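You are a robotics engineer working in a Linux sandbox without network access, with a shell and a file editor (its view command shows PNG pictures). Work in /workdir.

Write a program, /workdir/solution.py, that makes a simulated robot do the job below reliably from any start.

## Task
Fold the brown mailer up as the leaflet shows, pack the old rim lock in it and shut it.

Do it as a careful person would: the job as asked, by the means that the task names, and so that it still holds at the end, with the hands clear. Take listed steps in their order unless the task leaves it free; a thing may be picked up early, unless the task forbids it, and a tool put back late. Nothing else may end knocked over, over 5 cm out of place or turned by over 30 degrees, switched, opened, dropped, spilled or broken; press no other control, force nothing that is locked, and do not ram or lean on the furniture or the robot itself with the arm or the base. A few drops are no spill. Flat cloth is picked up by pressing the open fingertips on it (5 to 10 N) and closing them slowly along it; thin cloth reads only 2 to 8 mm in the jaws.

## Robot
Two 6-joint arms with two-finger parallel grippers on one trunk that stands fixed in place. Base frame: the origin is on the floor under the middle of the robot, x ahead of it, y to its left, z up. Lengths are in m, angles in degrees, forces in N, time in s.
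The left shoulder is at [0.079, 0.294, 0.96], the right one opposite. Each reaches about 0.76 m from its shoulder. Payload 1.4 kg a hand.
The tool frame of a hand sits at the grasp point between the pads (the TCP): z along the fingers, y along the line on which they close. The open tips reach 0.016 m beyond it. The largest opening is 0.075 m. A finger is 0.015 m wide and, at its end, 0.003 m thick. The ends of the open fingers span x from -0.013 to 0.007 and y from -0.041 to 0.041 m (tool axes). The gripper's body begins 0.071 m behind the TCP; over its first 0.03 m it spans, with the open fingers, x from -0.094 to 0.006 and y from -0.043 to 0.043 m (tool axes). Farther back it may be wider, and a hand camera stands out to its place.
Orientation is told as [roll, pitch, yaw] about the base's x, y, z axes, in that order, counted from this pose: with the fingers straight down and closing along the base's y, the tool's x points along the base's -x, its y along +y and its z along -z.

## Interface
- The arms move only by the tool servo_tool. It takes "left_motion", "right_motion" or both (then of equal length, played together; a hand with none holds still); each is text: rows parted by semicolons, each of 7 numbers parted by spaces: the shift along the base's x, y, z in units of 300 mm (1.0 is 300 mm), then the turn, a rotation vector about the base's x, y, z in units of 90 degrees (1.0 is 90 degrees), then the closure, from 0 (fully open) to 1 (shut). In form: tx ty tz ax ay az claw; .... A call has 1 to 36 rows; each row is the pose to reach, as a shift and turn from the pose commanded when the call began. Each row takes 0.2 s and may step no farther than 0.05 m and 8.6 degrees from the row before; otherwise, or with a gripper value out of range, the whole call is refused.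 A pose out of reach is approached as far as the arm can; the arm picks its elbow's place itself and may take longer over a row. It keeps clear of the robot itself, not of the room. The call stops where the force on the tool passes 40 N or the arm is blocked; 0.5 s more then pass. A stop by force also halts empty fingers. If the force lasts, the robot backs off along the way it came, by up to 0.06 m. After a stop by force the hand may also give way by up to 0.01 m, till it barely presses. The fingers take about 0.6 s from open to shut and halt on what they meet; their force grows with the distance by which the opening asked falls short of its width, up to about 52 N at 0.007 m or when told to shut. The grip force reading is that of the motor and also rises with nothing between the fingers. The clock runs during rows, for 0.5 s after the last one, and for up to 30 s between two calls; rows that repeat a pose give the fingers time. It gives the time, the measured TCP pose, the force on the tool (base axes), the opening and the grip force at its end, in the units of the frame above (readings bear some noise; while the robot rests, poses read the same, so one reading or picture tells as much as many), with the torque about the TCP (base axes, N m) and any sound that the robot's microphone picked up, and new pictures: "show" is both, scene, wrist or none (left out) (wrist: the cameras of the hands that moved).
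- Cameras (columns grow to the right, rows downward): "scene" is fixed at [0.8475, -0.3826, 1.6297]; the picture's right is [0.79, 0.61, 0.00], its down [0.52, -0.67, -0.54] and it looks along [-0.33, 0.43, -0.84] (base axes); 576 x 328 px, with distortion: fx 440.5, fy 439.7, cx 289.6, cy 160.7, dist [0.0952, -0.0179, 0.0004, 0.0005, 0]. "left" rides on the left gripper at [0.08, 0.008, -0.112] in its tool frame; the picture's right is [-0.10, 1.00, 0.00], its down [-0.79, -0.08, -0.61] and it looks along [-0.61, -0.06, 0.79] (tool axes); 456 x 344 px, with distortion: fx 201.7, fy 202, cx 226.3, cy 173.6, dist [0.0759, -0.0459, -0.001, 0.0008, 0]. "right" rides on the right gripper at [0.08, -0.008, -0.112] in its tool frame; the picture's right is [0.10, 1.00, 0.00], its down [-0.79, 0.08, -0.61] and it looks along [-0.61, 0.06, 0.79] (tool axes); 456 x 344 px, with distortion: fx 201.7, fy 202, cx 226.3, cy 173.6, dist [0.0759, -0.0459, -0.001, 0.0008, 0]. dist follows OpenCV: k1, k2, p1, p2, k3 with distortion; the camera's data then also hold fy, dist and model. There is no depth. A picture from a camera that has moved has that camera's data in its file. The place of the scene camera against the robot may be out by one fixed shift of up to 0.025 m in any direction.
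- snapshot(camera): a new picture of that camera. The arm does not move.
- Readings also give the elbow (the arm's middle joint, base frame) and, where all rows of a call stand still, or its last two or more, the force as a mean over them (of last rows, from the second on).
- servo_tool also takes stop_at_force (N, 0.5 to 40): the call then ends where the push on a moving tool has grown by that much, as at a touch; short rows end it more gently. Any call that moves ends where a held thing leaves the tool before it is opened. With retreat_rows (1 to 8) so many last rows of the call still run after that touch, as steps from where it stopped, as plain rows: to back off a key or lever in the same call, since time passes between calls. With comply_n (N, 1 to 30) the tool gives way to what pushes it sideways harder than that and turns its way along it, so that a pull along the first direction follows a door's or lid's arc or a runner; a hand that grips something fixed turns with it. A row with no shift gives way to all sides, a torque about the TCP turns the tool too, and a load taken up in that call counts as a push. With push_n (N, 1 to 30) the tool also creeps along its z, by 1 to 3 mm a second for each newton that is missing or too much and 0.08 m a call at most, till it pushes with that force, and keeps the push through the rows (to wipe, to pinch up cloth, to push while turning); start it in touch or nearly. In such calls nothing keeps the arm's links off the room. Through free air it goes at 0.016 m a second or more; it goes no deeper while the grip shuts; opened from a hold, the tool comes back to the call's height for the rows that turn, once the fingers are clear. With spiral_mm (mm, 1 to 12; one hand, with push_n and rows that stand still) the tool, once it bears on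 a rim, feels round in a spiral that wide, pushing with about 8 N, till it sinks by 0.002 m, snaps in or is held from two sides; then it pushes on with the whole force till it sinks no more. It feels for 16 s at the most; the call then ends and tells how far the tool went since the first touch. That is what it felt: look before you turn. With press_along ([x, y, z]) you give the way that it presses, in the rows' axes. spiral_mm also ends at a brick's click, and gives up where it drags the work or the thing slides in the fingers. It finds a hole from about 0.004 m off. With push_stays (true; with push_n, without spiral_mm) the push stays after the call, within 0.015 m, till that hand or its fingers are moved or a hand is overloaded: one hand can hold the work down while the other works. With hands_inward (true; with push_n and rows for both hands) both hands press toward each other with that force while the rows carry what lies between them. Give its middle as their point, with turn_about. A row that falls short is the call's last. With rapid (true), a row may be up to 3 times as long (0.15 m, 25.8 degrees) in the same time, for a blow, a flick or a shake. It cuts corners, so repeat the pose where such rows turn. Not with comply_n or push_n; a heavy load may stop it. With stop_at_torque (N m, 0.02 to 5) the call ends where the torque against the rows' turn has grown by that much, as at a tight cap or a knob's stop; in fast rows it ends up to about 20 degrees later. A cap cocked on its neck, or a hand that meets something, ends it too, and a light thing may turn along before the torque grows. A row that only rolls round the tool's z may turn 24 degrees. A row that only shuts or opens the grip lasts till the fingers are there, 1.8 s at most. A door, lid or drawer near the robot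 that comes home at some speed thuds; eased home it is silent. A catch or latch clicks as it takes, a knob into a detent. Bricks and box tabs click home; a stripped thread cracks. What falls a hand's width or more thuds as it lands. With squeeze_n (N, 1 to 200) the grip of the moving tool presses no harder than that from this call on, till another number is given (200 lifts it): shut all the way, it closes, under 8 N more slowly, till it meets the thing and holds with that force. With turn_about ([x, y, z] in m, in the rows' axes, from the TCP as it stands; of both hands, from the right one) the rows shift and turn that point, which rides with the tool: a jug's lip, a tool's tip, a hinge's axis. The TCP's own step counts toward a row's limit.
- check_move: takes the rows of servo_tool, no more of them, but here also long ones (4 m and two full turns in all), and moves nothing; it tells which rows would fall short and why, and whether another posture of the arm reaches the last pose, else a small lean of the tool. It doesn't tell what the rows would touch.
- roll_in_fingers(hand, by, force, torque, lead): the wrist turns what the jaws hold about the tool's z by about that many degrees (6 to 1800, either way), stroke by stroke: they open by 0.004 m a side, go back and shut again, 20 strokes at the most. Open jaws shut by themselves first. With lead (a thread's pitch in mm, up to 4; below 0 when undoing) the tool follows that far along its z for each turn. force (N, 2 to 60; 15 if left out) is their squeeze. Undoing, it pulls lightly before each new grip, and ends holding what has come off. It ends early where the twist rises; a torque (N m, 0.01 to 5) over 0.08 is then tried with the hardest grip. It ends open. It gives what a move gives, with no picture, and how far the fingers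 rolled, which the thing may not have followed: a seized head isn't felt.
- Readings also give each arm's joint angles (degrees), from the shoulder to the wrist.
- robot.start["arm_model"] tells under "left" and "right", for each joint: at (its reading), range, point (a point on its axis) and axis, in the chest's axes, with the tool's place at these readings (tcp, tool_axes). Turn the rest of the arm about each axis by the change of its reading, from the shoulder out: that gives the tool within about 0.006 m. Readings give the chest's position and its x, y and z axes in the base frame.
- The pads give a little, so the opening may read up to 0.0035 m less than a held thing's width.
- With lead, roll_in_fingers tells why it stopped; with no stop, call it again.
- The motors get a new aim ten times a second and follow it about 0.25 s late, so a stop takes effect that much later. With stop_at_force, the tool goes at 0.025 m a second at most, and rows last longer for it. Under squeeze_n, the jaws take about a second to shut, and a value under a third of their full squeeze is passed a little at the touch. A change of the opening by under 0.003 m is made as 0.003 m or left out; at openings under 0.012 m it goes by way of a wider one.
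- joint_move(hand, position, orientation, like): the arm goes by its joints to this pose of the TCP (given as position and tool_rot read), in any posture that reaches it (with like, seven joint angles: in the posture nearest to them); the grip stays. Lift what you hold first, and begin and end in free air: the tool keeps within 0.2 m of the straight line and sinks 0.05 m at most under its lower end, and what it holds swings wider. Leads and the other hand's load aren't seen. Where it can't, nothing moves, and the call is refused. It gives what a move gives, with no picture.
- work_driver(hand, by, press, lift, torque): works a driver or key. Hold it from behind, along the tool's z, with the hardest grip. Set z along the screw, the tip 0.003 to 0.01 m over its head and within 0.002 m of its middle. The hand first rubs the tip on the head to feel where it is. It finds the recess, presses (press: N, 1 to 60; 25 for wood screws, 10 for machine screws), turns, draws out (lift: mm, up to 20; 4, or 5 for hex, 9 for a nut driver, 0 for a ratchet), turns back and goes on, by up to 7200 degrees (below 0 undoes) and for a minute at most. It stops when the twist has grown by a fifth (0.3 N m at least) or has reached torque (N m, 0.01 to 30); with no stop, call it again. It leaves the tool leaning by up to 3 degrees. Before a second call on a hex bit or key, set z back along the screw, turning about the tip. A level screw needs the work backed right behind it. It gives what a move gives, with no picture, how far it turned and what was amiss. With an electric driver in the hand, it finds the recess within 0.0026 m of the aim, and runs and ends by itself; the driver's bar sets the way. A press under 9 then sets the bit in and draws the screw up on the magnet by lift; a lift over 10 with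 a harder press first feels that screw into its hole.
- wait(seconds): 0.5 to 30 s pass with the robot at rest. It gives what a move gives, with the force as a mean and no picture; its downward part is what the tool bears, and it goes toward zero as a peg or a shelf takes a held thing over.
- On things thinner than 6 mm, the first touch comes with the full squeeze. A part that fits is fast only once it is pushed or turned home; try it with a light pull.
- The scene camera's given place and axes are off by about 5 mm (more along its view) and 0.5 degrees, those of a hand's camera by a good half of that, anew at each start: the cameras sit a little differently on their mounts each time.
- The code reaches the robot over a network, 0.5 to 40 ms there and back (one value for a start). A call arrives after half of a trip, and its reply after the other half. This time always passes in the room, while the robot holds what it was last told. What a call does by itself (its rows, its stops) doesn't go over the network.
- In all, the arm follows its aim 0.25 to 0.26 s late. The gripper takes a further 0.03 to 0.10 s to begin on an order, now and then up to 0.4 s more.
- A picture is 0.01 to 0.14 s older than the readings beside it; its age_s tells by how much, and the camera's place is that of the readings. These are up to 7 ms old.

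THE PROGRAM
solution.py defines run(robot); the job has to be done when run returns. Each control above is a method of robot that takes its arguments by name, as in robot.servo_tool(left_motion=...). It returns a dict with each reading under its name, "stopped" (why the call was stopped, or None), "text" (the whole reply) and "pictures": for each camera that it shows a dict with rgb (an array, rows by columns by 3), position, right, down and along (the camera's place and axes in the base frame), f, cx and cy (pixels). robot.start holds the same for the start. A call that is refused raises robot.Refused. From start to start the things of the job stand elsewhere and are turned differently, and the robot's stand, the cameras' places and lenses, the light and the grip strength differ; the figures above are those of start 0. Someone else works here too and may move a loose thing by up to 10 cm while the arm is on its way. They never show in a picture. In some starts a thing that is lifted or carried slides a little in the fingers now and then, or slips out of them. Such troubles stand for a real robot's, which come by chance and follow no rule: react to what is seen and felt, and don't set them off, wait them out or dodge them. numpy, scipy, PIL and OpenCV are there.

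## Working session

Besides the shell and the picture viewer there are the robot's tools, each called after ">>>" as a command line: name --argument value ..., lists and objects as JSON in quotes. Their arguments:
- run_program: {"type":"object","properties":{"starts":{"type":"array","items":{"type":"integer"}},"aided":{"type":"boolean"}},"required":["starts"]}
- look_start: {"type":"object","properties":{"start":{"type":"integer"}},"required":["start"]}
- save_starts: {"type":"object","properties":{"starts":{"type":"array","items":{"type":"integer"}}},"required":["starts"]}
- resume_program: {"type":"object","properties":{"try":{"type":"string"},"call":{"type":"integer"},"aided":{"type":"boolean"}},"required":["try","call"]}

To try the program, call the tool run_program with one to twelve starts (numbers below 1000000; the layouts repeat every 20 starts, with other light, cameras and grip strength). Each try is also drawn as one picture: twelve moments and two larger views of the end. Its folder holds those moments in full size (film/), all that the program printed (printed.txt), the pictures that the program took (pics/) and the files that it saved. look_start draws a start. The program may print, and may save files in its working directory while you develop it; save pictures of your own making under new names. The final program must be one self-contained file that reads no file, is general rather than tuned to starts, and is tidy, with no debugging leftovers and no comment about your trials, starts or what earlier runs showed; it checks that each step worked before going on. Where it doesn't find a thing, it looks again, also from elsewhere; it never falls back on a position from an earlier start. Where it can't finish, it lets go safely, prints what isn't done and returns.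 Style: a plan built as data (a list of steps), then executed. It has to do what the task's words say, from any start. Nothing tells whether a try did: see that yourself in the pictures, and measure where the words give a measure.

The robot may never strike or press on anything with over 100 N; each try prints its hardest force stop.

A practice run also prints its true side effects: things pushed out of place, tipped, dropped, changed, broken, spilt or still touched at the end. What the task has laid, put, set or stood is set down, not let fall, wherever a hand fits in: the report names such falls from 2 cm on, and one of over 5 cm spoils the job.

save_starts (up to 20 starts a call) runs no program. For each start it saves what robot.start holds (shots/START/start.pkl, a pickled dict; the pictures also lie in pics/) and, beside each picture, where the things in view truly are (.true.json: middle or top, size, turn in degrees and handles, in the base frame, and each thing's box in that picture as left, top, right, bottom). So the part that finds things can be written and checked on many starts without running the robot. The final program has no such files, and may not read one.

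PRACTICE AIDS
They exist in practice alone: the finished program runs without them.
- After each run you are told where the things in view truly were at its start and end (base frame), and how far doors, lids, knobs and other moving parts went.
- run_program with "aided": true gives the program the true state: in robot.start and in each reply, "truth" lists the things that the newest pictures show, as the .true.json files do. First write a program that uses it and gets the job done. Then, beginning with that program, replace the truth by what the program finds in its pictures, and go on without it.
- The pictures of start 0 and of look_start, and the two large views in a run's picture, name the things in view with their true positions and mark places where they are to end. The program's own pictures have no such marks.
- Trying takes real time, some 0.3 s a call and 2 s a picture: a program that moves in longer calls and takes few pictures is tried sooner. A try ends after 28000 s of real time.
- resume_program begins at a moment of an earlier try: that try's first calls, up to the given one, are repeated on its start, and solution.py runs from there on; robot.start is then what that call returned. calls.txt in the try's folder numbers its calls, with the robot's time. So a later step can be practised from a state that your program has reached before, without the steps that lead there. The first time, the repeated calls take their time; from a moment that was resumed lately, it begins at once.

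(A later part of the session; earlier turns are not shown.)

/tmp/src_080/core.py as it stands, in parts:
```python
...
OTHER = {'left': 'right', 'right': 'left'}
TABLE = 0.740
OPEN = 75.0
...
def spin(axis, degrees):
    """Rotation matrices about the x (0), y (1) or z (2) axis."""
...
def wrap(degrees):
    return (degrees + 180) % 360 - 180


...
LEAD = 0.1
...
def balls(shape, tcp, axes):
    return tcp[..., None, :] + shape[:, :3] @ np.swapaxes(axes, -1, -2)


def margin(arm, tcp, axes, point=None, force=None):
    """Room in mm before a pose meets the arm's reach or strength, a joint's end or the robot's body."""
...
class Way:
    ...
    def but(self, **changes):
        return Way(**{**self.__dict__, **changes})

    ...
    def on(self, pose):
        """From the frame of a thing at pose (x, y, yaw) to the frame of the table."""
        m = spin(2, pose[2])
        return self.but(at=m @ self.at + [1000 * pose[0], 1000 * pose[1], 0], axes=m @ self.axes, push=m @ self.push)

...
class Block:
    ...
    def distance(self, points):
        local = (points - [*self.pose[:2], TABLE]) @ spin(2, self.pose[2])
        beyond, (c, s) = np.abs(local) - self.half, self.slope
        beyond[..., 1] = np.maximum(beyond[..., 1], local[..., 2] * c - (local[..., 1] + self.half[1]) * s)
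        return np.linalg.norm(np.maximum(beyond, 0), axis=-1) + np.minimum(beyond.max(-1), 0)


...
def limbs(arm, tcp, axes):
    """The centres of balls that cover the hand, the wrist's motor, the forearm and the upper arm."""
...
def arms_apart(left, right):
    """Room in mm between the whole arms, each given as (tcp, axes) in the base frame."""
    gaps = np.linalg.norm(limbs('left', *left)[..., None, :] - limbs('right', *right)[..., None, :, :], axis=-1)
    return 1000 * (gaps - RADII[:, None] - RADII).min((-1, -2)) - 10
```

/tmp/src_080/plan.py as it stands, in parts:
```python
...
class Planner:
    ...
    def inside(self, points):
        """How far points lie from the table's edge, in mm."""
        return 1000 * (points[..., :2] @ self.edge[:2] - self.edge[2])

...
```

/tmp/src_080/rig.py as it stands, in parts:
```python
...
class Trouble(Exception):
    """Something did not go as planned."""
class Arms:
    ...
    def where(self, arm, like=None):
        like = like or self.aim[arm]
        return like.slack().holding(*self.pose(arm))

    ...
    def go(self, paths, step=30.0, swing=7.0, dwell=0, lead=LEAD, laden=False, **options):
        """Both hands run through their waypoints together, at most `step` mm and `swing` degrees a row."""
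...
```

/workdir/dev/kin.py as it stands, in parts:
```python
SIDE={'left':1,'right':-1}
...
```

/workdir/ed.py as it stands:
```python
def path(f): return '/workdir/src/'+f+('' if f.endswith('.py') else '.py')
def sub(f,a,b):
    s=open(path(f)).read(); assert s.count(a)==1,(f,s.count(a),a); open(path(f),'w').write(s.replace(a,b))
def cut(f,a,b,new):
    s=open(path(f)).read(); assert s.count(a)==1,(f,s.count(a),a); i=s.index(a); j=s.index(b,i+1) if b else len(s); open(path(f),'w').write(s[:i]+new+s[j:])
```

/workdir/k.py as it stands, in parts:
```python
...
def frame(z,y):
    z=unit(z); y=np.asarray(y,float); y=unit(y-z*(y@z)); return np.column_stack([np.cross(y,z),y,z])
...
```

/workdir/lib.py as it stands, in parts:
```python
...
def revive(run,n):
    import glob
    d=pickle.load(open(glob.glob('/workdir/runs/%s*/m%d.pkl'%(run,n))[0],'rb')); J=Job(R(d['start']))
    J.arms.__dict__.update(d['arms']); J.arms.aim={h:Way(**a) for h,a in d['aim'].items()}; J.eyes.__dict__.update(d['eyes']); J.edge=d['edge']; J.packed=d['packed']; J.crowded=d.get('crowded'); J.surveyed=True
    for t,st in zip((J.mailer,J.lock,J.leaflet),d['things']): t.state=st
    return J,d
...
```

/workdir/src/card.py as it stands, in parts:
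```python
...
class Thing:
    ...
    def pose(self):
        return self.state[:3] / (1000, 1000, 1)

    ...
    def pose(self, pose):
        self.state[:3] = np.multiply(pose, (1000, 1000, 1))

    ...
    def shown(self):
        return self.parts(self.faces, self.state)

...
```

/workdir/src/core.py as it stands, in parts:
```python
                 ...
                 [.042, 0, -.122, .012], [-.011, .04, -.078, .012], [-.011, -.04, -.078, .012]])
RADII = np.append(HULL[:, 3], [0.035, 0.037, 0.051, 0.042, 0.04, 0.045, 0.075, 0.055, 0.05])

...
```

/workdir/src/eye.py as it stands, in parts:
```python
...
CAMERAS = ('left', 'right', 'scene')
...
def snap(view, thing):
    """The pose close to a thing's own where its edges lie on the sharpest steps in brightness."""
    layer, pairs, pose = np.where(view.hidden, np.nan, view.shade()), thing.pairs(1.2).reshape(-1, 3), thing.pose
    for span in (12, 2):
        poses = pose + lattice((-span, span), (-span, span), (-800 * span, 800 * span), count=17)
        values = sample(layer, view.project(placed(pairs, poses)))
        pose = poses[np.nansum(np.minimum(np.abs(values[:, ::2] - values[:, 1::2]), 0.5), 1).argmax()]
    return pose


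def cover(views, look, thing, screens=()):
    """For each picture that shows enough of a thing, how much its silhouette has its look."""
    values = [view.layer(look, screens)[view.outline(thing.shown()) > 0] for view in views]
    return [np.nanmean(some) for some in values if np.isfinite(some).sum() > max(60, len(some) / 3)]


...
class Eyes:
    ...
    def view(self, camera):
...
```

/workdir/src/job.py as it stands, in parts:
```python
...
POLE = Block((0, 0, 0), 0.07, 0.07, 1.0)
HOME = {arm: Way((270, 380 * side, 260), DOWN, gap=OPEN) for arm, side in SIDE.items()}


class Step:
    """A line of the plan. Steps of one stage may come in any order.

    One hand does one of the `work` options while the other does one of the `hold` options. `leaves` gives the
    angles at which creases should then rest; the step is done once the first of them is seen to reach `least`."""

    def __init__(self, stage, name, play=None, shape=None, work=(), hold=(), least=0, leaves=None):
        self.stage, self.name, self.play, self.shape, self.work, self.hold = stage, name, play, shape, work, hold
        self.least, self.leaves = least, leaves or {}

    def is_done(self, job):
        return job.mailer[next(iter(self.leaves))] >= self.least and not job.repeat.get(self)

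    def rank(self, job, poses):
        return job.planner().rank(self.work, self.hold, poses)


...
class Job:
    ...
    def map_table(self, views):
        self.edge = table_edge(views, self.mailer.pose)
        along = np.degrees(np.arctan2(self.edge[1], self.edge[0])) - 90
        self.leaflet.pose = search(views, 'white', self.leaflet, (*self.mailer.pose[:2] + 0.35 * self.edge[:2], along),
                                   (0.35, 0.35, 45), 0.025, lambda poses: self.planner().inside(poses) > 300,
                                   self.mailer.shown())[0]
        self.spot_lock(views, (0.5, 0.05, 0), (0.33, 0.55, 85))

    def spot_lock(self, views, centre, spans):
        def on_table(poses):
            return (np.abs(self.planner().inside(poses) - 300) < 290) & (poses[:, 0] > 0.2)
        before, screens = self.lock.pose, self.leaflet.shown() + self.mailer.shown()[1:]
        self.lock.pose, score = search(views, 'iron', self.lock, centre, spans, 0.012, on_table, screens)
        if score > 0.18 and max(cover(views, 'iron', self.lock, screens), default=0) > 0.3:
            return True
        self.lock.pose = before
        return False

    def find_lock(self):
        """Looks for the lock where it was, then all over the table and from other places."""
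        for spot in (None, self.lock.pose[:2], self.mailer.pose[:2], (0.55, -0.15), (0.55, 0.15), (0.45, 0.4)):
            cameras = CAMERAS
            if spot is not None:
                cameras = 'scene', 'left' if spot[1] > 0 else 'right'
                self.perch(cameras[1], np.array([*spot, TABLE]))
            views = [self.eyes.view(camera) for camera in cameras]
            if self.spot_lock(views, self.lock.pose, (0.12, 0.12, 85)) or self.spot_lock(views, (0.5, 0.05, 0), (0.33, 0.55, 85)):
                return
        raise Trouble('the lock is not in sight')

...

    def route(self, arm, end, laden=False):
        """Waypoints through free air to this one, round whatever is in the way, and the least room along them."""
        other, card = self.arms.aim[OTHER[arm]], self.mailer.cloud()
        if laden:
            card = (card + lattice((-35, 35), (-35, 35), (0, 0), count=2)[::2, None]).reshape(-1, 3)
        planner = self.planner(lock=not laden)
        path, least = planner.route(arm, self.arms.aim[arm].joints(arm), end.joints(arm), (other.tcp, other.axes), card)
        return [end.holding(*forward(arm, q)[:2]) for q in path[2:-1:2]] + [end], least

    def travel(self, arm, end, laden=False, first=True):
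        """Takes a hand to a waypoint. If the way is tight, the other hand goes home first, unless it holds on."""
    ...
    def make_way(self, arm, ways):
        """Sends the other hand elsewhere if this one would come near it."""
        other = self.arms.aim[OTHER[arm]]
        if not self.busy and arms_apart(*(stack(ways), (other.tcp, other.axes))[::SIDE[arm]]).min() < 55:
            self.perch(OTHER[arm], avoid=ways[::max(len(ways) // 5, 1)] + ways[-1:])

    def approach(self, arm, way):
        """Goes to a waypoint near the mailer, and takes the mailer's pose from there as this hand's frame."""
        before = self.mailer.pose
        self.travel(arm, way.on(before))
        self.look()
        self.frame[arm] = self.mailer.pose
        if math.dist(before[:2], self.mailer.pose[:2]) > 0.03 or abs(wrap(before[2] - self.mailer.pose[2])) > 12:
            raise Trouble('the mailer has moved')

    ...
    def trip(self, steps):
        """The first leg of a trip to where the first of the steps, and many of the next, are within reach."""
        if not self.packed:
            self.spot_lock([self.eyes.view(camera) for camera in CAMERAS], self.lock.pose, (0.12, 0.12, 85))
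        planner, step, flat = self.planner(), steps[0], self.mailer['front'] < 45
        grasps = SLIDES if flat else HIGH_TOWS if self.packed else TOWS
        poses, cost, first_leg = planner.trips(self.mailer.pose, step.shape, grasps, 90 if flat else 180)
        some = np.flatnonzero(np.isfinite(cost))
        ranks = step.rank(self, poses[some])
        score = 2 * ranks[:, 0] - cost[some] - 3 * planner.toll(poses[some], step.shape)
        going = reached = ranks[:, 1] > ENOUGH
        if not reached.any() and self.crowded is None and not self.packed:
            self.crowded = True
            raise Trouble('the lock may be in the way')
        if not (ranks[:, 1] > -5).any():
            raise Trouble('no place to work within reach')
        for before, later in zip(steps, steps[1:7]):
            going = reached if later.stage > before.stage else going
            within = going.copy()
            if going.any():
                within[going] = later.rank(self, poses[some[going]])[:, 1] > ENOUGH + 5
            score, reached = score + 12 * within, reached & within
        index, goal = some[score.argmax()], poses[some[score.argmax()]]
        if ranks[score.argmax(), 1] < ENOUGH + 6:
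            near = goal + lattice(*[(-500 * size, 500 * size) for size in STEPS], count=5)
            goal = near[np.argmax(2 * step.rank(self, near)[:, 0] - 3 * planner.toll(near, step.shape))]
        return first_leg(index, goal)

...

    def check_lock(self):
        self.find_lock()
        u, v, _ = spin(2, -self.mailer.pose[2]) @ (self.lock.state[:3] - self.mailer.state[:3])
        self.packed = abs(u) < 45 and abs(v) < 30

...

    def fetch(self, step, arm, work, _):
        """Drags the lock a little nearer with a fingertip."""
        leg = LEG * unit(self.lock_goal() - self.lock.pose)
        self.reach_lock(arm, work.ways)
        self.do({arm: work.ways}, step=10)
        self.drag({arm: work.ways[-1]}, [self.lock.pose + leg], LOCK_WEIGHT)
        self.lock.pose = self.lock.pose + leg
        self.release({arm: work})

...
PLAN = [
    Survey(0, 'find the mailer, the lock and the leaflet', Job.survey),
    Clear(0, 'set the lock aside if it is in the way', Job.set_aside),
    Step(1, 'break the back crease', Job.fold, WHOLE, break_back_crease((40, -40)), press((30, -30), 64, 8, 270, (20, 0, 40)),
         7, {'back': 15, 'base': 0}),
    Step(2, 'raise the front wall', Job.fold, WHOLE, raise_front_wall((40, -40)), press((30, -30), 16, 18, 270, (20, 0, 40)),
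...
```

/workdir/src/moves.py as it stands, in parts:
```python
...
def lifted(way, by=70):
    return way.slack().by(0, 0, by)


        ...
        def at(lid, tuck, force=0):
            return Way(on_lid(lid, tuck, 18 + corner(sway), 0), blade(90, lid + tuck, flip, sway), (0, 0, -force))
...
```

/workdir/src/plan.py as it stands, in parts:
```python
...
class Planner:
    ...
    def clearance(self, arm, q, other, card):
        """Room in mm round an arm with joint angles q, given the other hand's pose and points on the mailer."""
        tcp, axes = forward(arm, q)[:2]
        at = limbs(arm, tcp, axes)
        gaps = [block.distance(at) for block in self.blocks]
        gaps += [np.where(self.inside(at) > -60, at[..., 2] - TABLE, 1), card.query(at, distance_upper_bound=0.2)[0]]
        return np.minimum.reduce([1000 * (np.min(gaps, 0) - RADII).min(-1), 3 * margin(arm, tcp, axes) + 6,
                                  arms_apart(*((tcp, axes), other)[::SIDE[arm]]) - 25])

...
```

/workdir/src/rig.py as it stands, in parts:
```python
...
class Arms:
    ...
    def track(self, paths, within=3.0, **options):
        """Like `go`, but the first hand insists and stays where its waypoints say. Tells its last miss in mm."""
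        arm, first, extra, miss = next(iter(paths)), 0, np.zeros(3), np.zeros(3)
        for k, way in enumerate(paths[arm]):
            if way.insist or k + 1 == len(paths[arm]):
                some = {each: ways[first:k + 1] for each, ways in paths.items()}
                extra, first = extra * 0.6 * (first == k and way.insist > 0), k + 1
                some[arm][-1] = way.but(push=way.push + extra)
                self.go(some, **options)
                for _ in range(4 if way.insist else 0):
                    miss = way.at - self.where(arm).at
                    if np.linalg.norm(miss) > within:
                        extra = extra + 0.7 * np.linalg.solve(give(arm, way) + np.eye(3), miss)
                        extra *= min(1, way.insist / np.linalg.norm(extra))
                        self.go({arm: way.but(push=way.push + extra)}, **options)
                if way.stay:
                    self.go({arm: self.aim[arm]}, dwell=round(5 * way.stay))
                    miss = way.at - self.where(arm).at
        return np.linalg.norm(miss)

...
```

View /tmp/v.png

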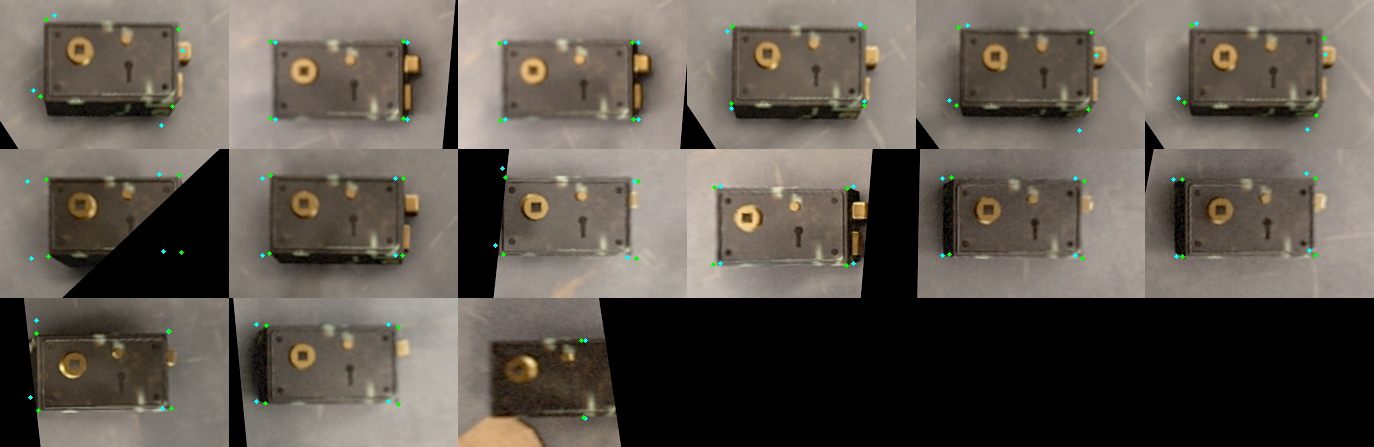

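```bash
cd /workdir && cat > /tmp/p.py <<'EOF'
from ed import *
sub('eye',"(-800 * span, 800 * span), count=17)","(-1500 * span, 1500 * span), count=21)")
sub('core','''RADII = np.append''','''JAWS = np.array([(x, y * side, z, r) for side in (1, -1)
                 for x, y, z, r in ((0, .04, .008, .01), (-.012, .046, -.028, .016), (-.025, .05, -.062, .018), (-.068, .05, -.065, .018))])
RADII = np.append''')
cut('plan','''        at = limbs(arm, tcp, axes)
        gaps = [block.distance(at) for block in self.blocks]
        gaps += [np.where''','''    def route(''','''        at, radii = np.concatenate([limbs(arm, tcp, axes), balls(JAWS, tcp, axes)], -2), np.append(RADII, JAWS[:, 3])
        gaps = [block.distance(at) for block in self.blocks]
        gaps += [np.where(self.inside(at) > -60, at[..., 2] - TABLE, 1), card.query(at, distance_upper_bound=0.2)[0] - 0.005]
        return np.minimum.reduce([1000 * (np.min(gaps, 0) - radii).min(-1), 3 * margin(arm, tcp, axes) + 6,
                                  arms_apart(*((tcp, axes), other)[::SIDE[arm]]) - 25])

''')
cut('job','    def check_lock(self):','    def fetch(self','''    def in_tray(self):
        u, v, _ = spin(2, -self.mailer.pose[2]) @ (self.lock.state[:3] - self.mailer.state[:3])
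        return abs(u) < 45 and abs(v) < 30

    def check_lock(self):
        """Sees whether the lock lies in the tray where it was set down, or else where it is."""
        views = [self.eyes.view(camera) for camera in CAMERAS]
        if not self.in_tray() or max(cover(views, 'iron', self.lock, self.screens()), default=0) < 0.4:
            self.find_lock()
        self.packed = self.in_tray()

    def reach_lock(self, arm, ways, then=()):
        """Goes to the first waypoint over the lock, and takes the lock's pose from there as this hand's frame."""
        before = self.lock.pose
        self.make_way(arm, [way.on(before) for way in ways] + list(then))
        self.travel(arm, lifted(ways[0], 30).on(before))
        views = [self.eyes.view(camera) for camera in CAMERAS]
        if not self.spot_lock(views, before, NEARBY) or moved(before, self.lock.pose, 25):
            raise Trouble('the lock has moved')
        self.frame[arm] = self.lock.pose = snap(views[CAMERAS.index(arm)], self.lock)

''')
sub('job','''        before, screens = self.lock.pose, self.leaflet.shown() + self.mailer.shown()[1:]
''','''        before, screens = self.lock.pose, self.screens()
''')
sub('job','''    def spot_lock(self''','''    def screens(self):
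        """The faces that may hide the lock."""
        return self.leaflet.shown() + self.mailer.shown()[1:]

    def spot_lock(self''')
sub('job',"self.spot_lock(views, (0.5, 0.05, 0), (0.33, 0.55, 85))\n\n    def screens","self.spot_lock(views, *ANYWHERE)\n\n    def screens")
sub('job',"self.spot_lock(views, self.lock.pose, (0.12, 0.12, 85)) or self.spot_lock(views, (0.5, 0.05, 0), (0.33, 0.55, 85))","self.spot_lock(views, self.lock.pose, NEARBY) or self.spot_lock(views, *ANYWHERE)")
sub('job',"for camera in CAMERAS], self.lock.pose, (0.12, 0.12, 85))","for camera in CAMERAS], self.lock.pose, NEARBY)")
sub('job',"if math.dist(before[:2], self.mailer.pose[:2]) > 0.03 or abs(wrap(before[2] - self.mailer.pose[2])) > 12:","if moved(before, self.mailer.pose, 12):")
sub('job','''

class Step:''','''NEARBY, ANYWHERE = (0.12, 0.12, 85), ((0.5, 0.05, 0), (0.33, 0.55, 85))


def moved(before, now, degrees):
    return math.dist(before[:2], now[:2]) > 0.03 or abs(wrap(before[2] - now[2])) > degrees


class Step:''')
sub('job',"gap=OPEN) for arm, side in SIDE.items()}\nNEARBY","gap=OPEN) for arm, side in SIDE.items()}\nNEARBY") 
sub('rig','''                        self.go({arm: way.but(push=way.push + extra)}, **options)
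''','''                        lead = min(options.get('lead', LEAD), LEAD + 0.005 - np.linalg.norm(miss) / 1000)
                        self.go({arm: way.but(push=way.push + extra)}, **{**options, 'lead': max(lead, 0.06)})
''')
EOF
python /tmp/p.py; sed -n 1,16p src/job.py; cat > /tmp/a.py <<'EOF'
from lib import *
for run,n in (('080_start21',181),('080_start32',317)):
    J,d=revive(run,n); J.spot_lock=lambda *a:0; J.eyes.view=lambda c:0
    steps=[s for s in PLAN if s.stage>=4]
    o,route,end=J.trip(steps); arm=list(o)[0]; w=o[arm].ways[0].on(J.mailer.pose)
    ways,least=J.route(arm,w)
    if least<5: J.arms.aim[OTHER[arm]]=HOME[OTHER[arm]]; print(least); ways,least=J.route(arm,w)
    P=J.mailer.pose; M=spin(2,-P[2]); print(arm,least,[tuple((M@(x.at-[*P[:2]*1000,0])).round().astype(int).tolist()) for x in ways[::2]])
EOF
python /tmp/a.py; cat kall.sh; sed -n 1,60p kin.py
```

```text
# ---------------------------------------------------------------- the job

FRICTION, SHUT = 0.4, 83
POLE = Block((0, 0, 0), 0.07, 0.07, 1.0)
HOME = {arm: Way((270, 380 * side, 260), DOWN, gap=OPEN) for arm, side in SIDE.items()}
NEARBY, ANYWHERE = (0.12, 0.12, 85), ((0.5, 0.05, 0), (0.33, 0.55, 85))


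def moved(before, now, degrees):
    return math.dist(before[:2], now[:2]) > 0.03 or abs(wrap(before[2] - now[2])) > degrees


class Step:
    """A line of the plan. Steps of one stage may come in any order.
left 30.0 [(-77, 103, 252), (-49, 111, 255), (1, 91, 248), (49, 46, 226), (72, -10, 185), (53, -49, 123)]
-59.400894652515376
left 30.0 [(-66, 77, 232), (-55, 53, 226), (-50, 26, 237), (-48, -1, 245), (-41, -27, 227), (-28, -49, 155)]
export OMP_NUM_THREADS=1 OPENBLAS_NUM_THREADS=1; python kin.py 0 1 2 3 4 5 6 7 8 9 > /tmp/k0.txt 2>&1 & python kin.py 10 11 12 13 14 15 16 17 18 19 > /tmp/k1.txt 2>&1; wait; cat /tmp/k0.txt /tmp/k1.txt | sed 's/calls.*//'
# kinematic mock of the whole job over layouts
from lib import *
from scipy.spatial.transform import Rotation as Rot
R0=np.diag([-1.,1.,-1.])
class Mock:
    class Refused(Exception): pass
    def __init__(s,i): s.start=start(i); s.cur=dict(s.start); s.calls=0; s.hold=0.002
    def servo_tool(s,**k):
        r=dict(s.cur); r['stopped']=None; r['text']=''; s.calls+=1
        for h in('left','right'):
            if h+'_motion' in k:
                A=np.array([[float(x) for x in row.split()] for row in k[h+'_motion'].split(';')]); assert len(A)<=36
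                D=np.vstack([np.zeros(7),A]); assert np.linalg.norm(np.diff(D[:,:3],axis=0),axis=1).max()*.3<=.05
                Q=Rot.from_rotvec(D[:,3:6]*np.pi/2); assert np.degrees((Q[1:]*Q[:-1].inv()).magnitude()).max()<=8.6
                r[h+'_position']=np.array(r[h+'_position'])+A[-1,:3]*.3; r[h+'_tool_rot']=(Q[-1]*Rot.from_euler('xyz',r[h+'_tool_rot'],degrees=True)).as_euler('xyz',degrees=True); r[h+'_width']=max(.075*(1-A[-1,6]),s.hold); n=len(A)
        r['time']+=n*.2+.5; s.cur=r; return r
LAY=pickle.load(open('layouts.pkl','rb'))
LOCKS={0:(.684,-.074,-79),1:(.599,.351,-3),2:(.532,.282,160),3:(.588,-.172,35),4:(.548,-.125,168),5:(.527,-.156,-155),6:(.625,-.109,-138),7:(.539,-.122,-48),8:(.545,.376,-109),9:(.599,.306,164),10:(.535,-.128,63),11:(.64,-.132,96),12:(.513,-.032,-102),13:(.537,-.188,-57),14:(.609,-.003,-24),15:(.59,.274,-154),16:(.563,.015,61),17:(.524,.013,-128),18:(.569,-.189,-48),19:(.607,-.176,1)}
import lib
lib.bare=lambda views,poses:bare0([View("scene",J.robot.start["pictures"]["scene"],None,np.zeros(12))],poses)
bare0=bare
class K(Job):
    def survey(s):
        m=truth(s.i)['brown mailer']; s.mailer.pose=(*m['centre'][:2],m['yaw']); s.edge,s.leaflet.pose=LAY[s.i]; s.lock.pose=LOCKS[s.i]; s.o=[]; s.looks=0; s.warn=[]; s.surveyed=True
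        for arm in SIDE: s.perch(arm)
        go=s.arms.go
        def go2(paths,**k):
            for h,w in paths.items():
                w=[w] if isinstance(w,Way) else w; m=room(h,[a.slack() for a in w],(0,0,0))[0]; o=s.arms.aim[OTHER[h]]
                c=arms_apart(*(stack(w),(o.tcp,o.axes))[::SIDE[h]]).min()
                if m<-2: s.o.append('!m%.0f'%m+(str(w[-1].at.round())+str(w[-1].joints(h).round()) if m<-10 else ''))
                if c<-3 and len(paths)<2: s.o.append('!c%.0f'%c)
            go(paths,**k)
        s.arms.go=go2; s.arms.settle=lambda arm:None; s.arms.track=lambda paths,within=0,**k:(go2(paths,**k),0)[1]; s.eyes.view=lambda *a:None
    def look(s,*a,**k): s.looks+=1; return []
    def find_lock(s): pass
    def spot_lock(s,*a): return True
    def carry(s,o,route,end):
        s.o.append('[%s%d %.0f %.0f %.0f]'%(''.join(a[0] for a in o),len(route),*(end*[100,100,1])[:2],wrap(end[2]))); Job.carry(s,o,route,end)
    def station(s,steps):
        r=Job.station(s,steps); s.o.append('%d%s%.0f'%(r[0].stage,r[1][0],r[0].rank(s,s.mailer.pose[None])[0,1])); s.robot.hold=.056 if isinstance(r[0],Pack) else .002; return r
    def pack(s,*a): Job.pack(s,*a); s.robot.hold=.002
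    def let_go(s):
        s.o.append("LETGO")
        if not s.crowded: raise KeyError
    def set_aside(s): s.robot.hold=.056; Job.set_aside(s); s.robot.hold=.002; s.o.append("ASIDE%s"%s.lock.pose.round(2))
for st in PLAN:
    if st.play is Job.pack: st.play=K.pack
    if st.play is Job.set_aside: st.play=K.set_aside
rt=Planner.route
def rt2(s,*a):
    r=rt(s,*a)
    if r[1]<5: J.o.append('!r%.0f'%r[1])
    return r
Planner.route=rt2
if __name__=='__main__':
  for i in map(int,sys.argv[1:]):
    t=time.time(); J=K(Mock(i%20)); J.i=i%20; LOCKS[0]=(.712,.02,-80) if i==20 else LOCKS[0]; J.eyes.view=lambda *a:None; J.survey()
    if i>=20: pass
    try: J.work_off(PLAN)
```

```bash
cd /workdir && ls && wc -l src/*.py && cat b.sh && cat o.sh tr.sh
```

```text
__pycache__
avg.npy
b.sh
cal3.pkl
dev
e1.py
ed.py
fb.py
feas.py
film.py
fitb.py
geo.py
k.py
k2.py
k3.py
kall.sh
kin.py
layouts.pkl
lib.py
locks.py
mk.sh
mock.py
o.sh
off.py
old
pics
poses.pkl
runs
shots
show.py
solution.py
src
start0
t1.py
t10.py
t11.py
t12.py
t2.py
t3.py
t4.py
t5.py
t6.py
t7.py
t8.py
t9.py
tr.sh
u1.py
u2.py
u3.py
u4.py
u5.py
u6.py
u7.py
util.py
v
   114 src/card.py
   274 src/core.py
   110 src/dbg.py
   283 src/eye.py
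   571 src/job.py
   248 src/moves.py
   280 src/plan.py
   149 src/rig.py
  2029 total
#!/bin/bash
# b.sh final | b.sh UPTO [state]
cd /workdir; cat src/core.py src/rig.py src/card.py src/eye.py src/plan.py src/moves.py src/job.py > solution.py
if [ "$1" != final ]; then cat src/dbg.py >> solution.py; echo "UPTO=${1:-10}; LIMIT=${LIMIT:-1500}; FINE=${FINE:-0}; COUNT=${COUNT:-99}; STATES=[$([ -n "$2" ] && echo "'$(ls -d /workdir/runs/$2*)/m$3.pkl'")]" >> solution.py; fi
python -m py_compile solution.py
# short log of a run: o.sh NNN
for d in runs/$1*; do echo "== $d"; grep -v "^MARK\|^   lock .* True\|^ \[\[\|^survey\|^   look\|lock at" $d/out.txt | cut -c1-${2:-150} | sed 's/the commanded pose is now the measured one//; s/^ > //; s/^ carried/c/; s/ opt / /; s/^ *//; s/heard: //; s/fold the //; s/ in:/:/; s/roll the //; s/raise the //; s/ side wall over/ wall/; s/break the back //' | tr '\n' ';' | sed 's/;/; /g'; echo; done
# tr.sh run from to [grep]
awk -v a=$2 -v b=$3 '/^  [0-9]+ t/ && $1>=a && $1<=b' runs/$1*/trace.txt | grep -e "${4:-.}" | sed 's/ t[0-9]* box/ /; s/^  //' | awk '{b=$2 $3 $4; if(b==p){$2="";$3="";$4=""}; p=b; print}' | tr -s ' ' | cut -c1-150
```

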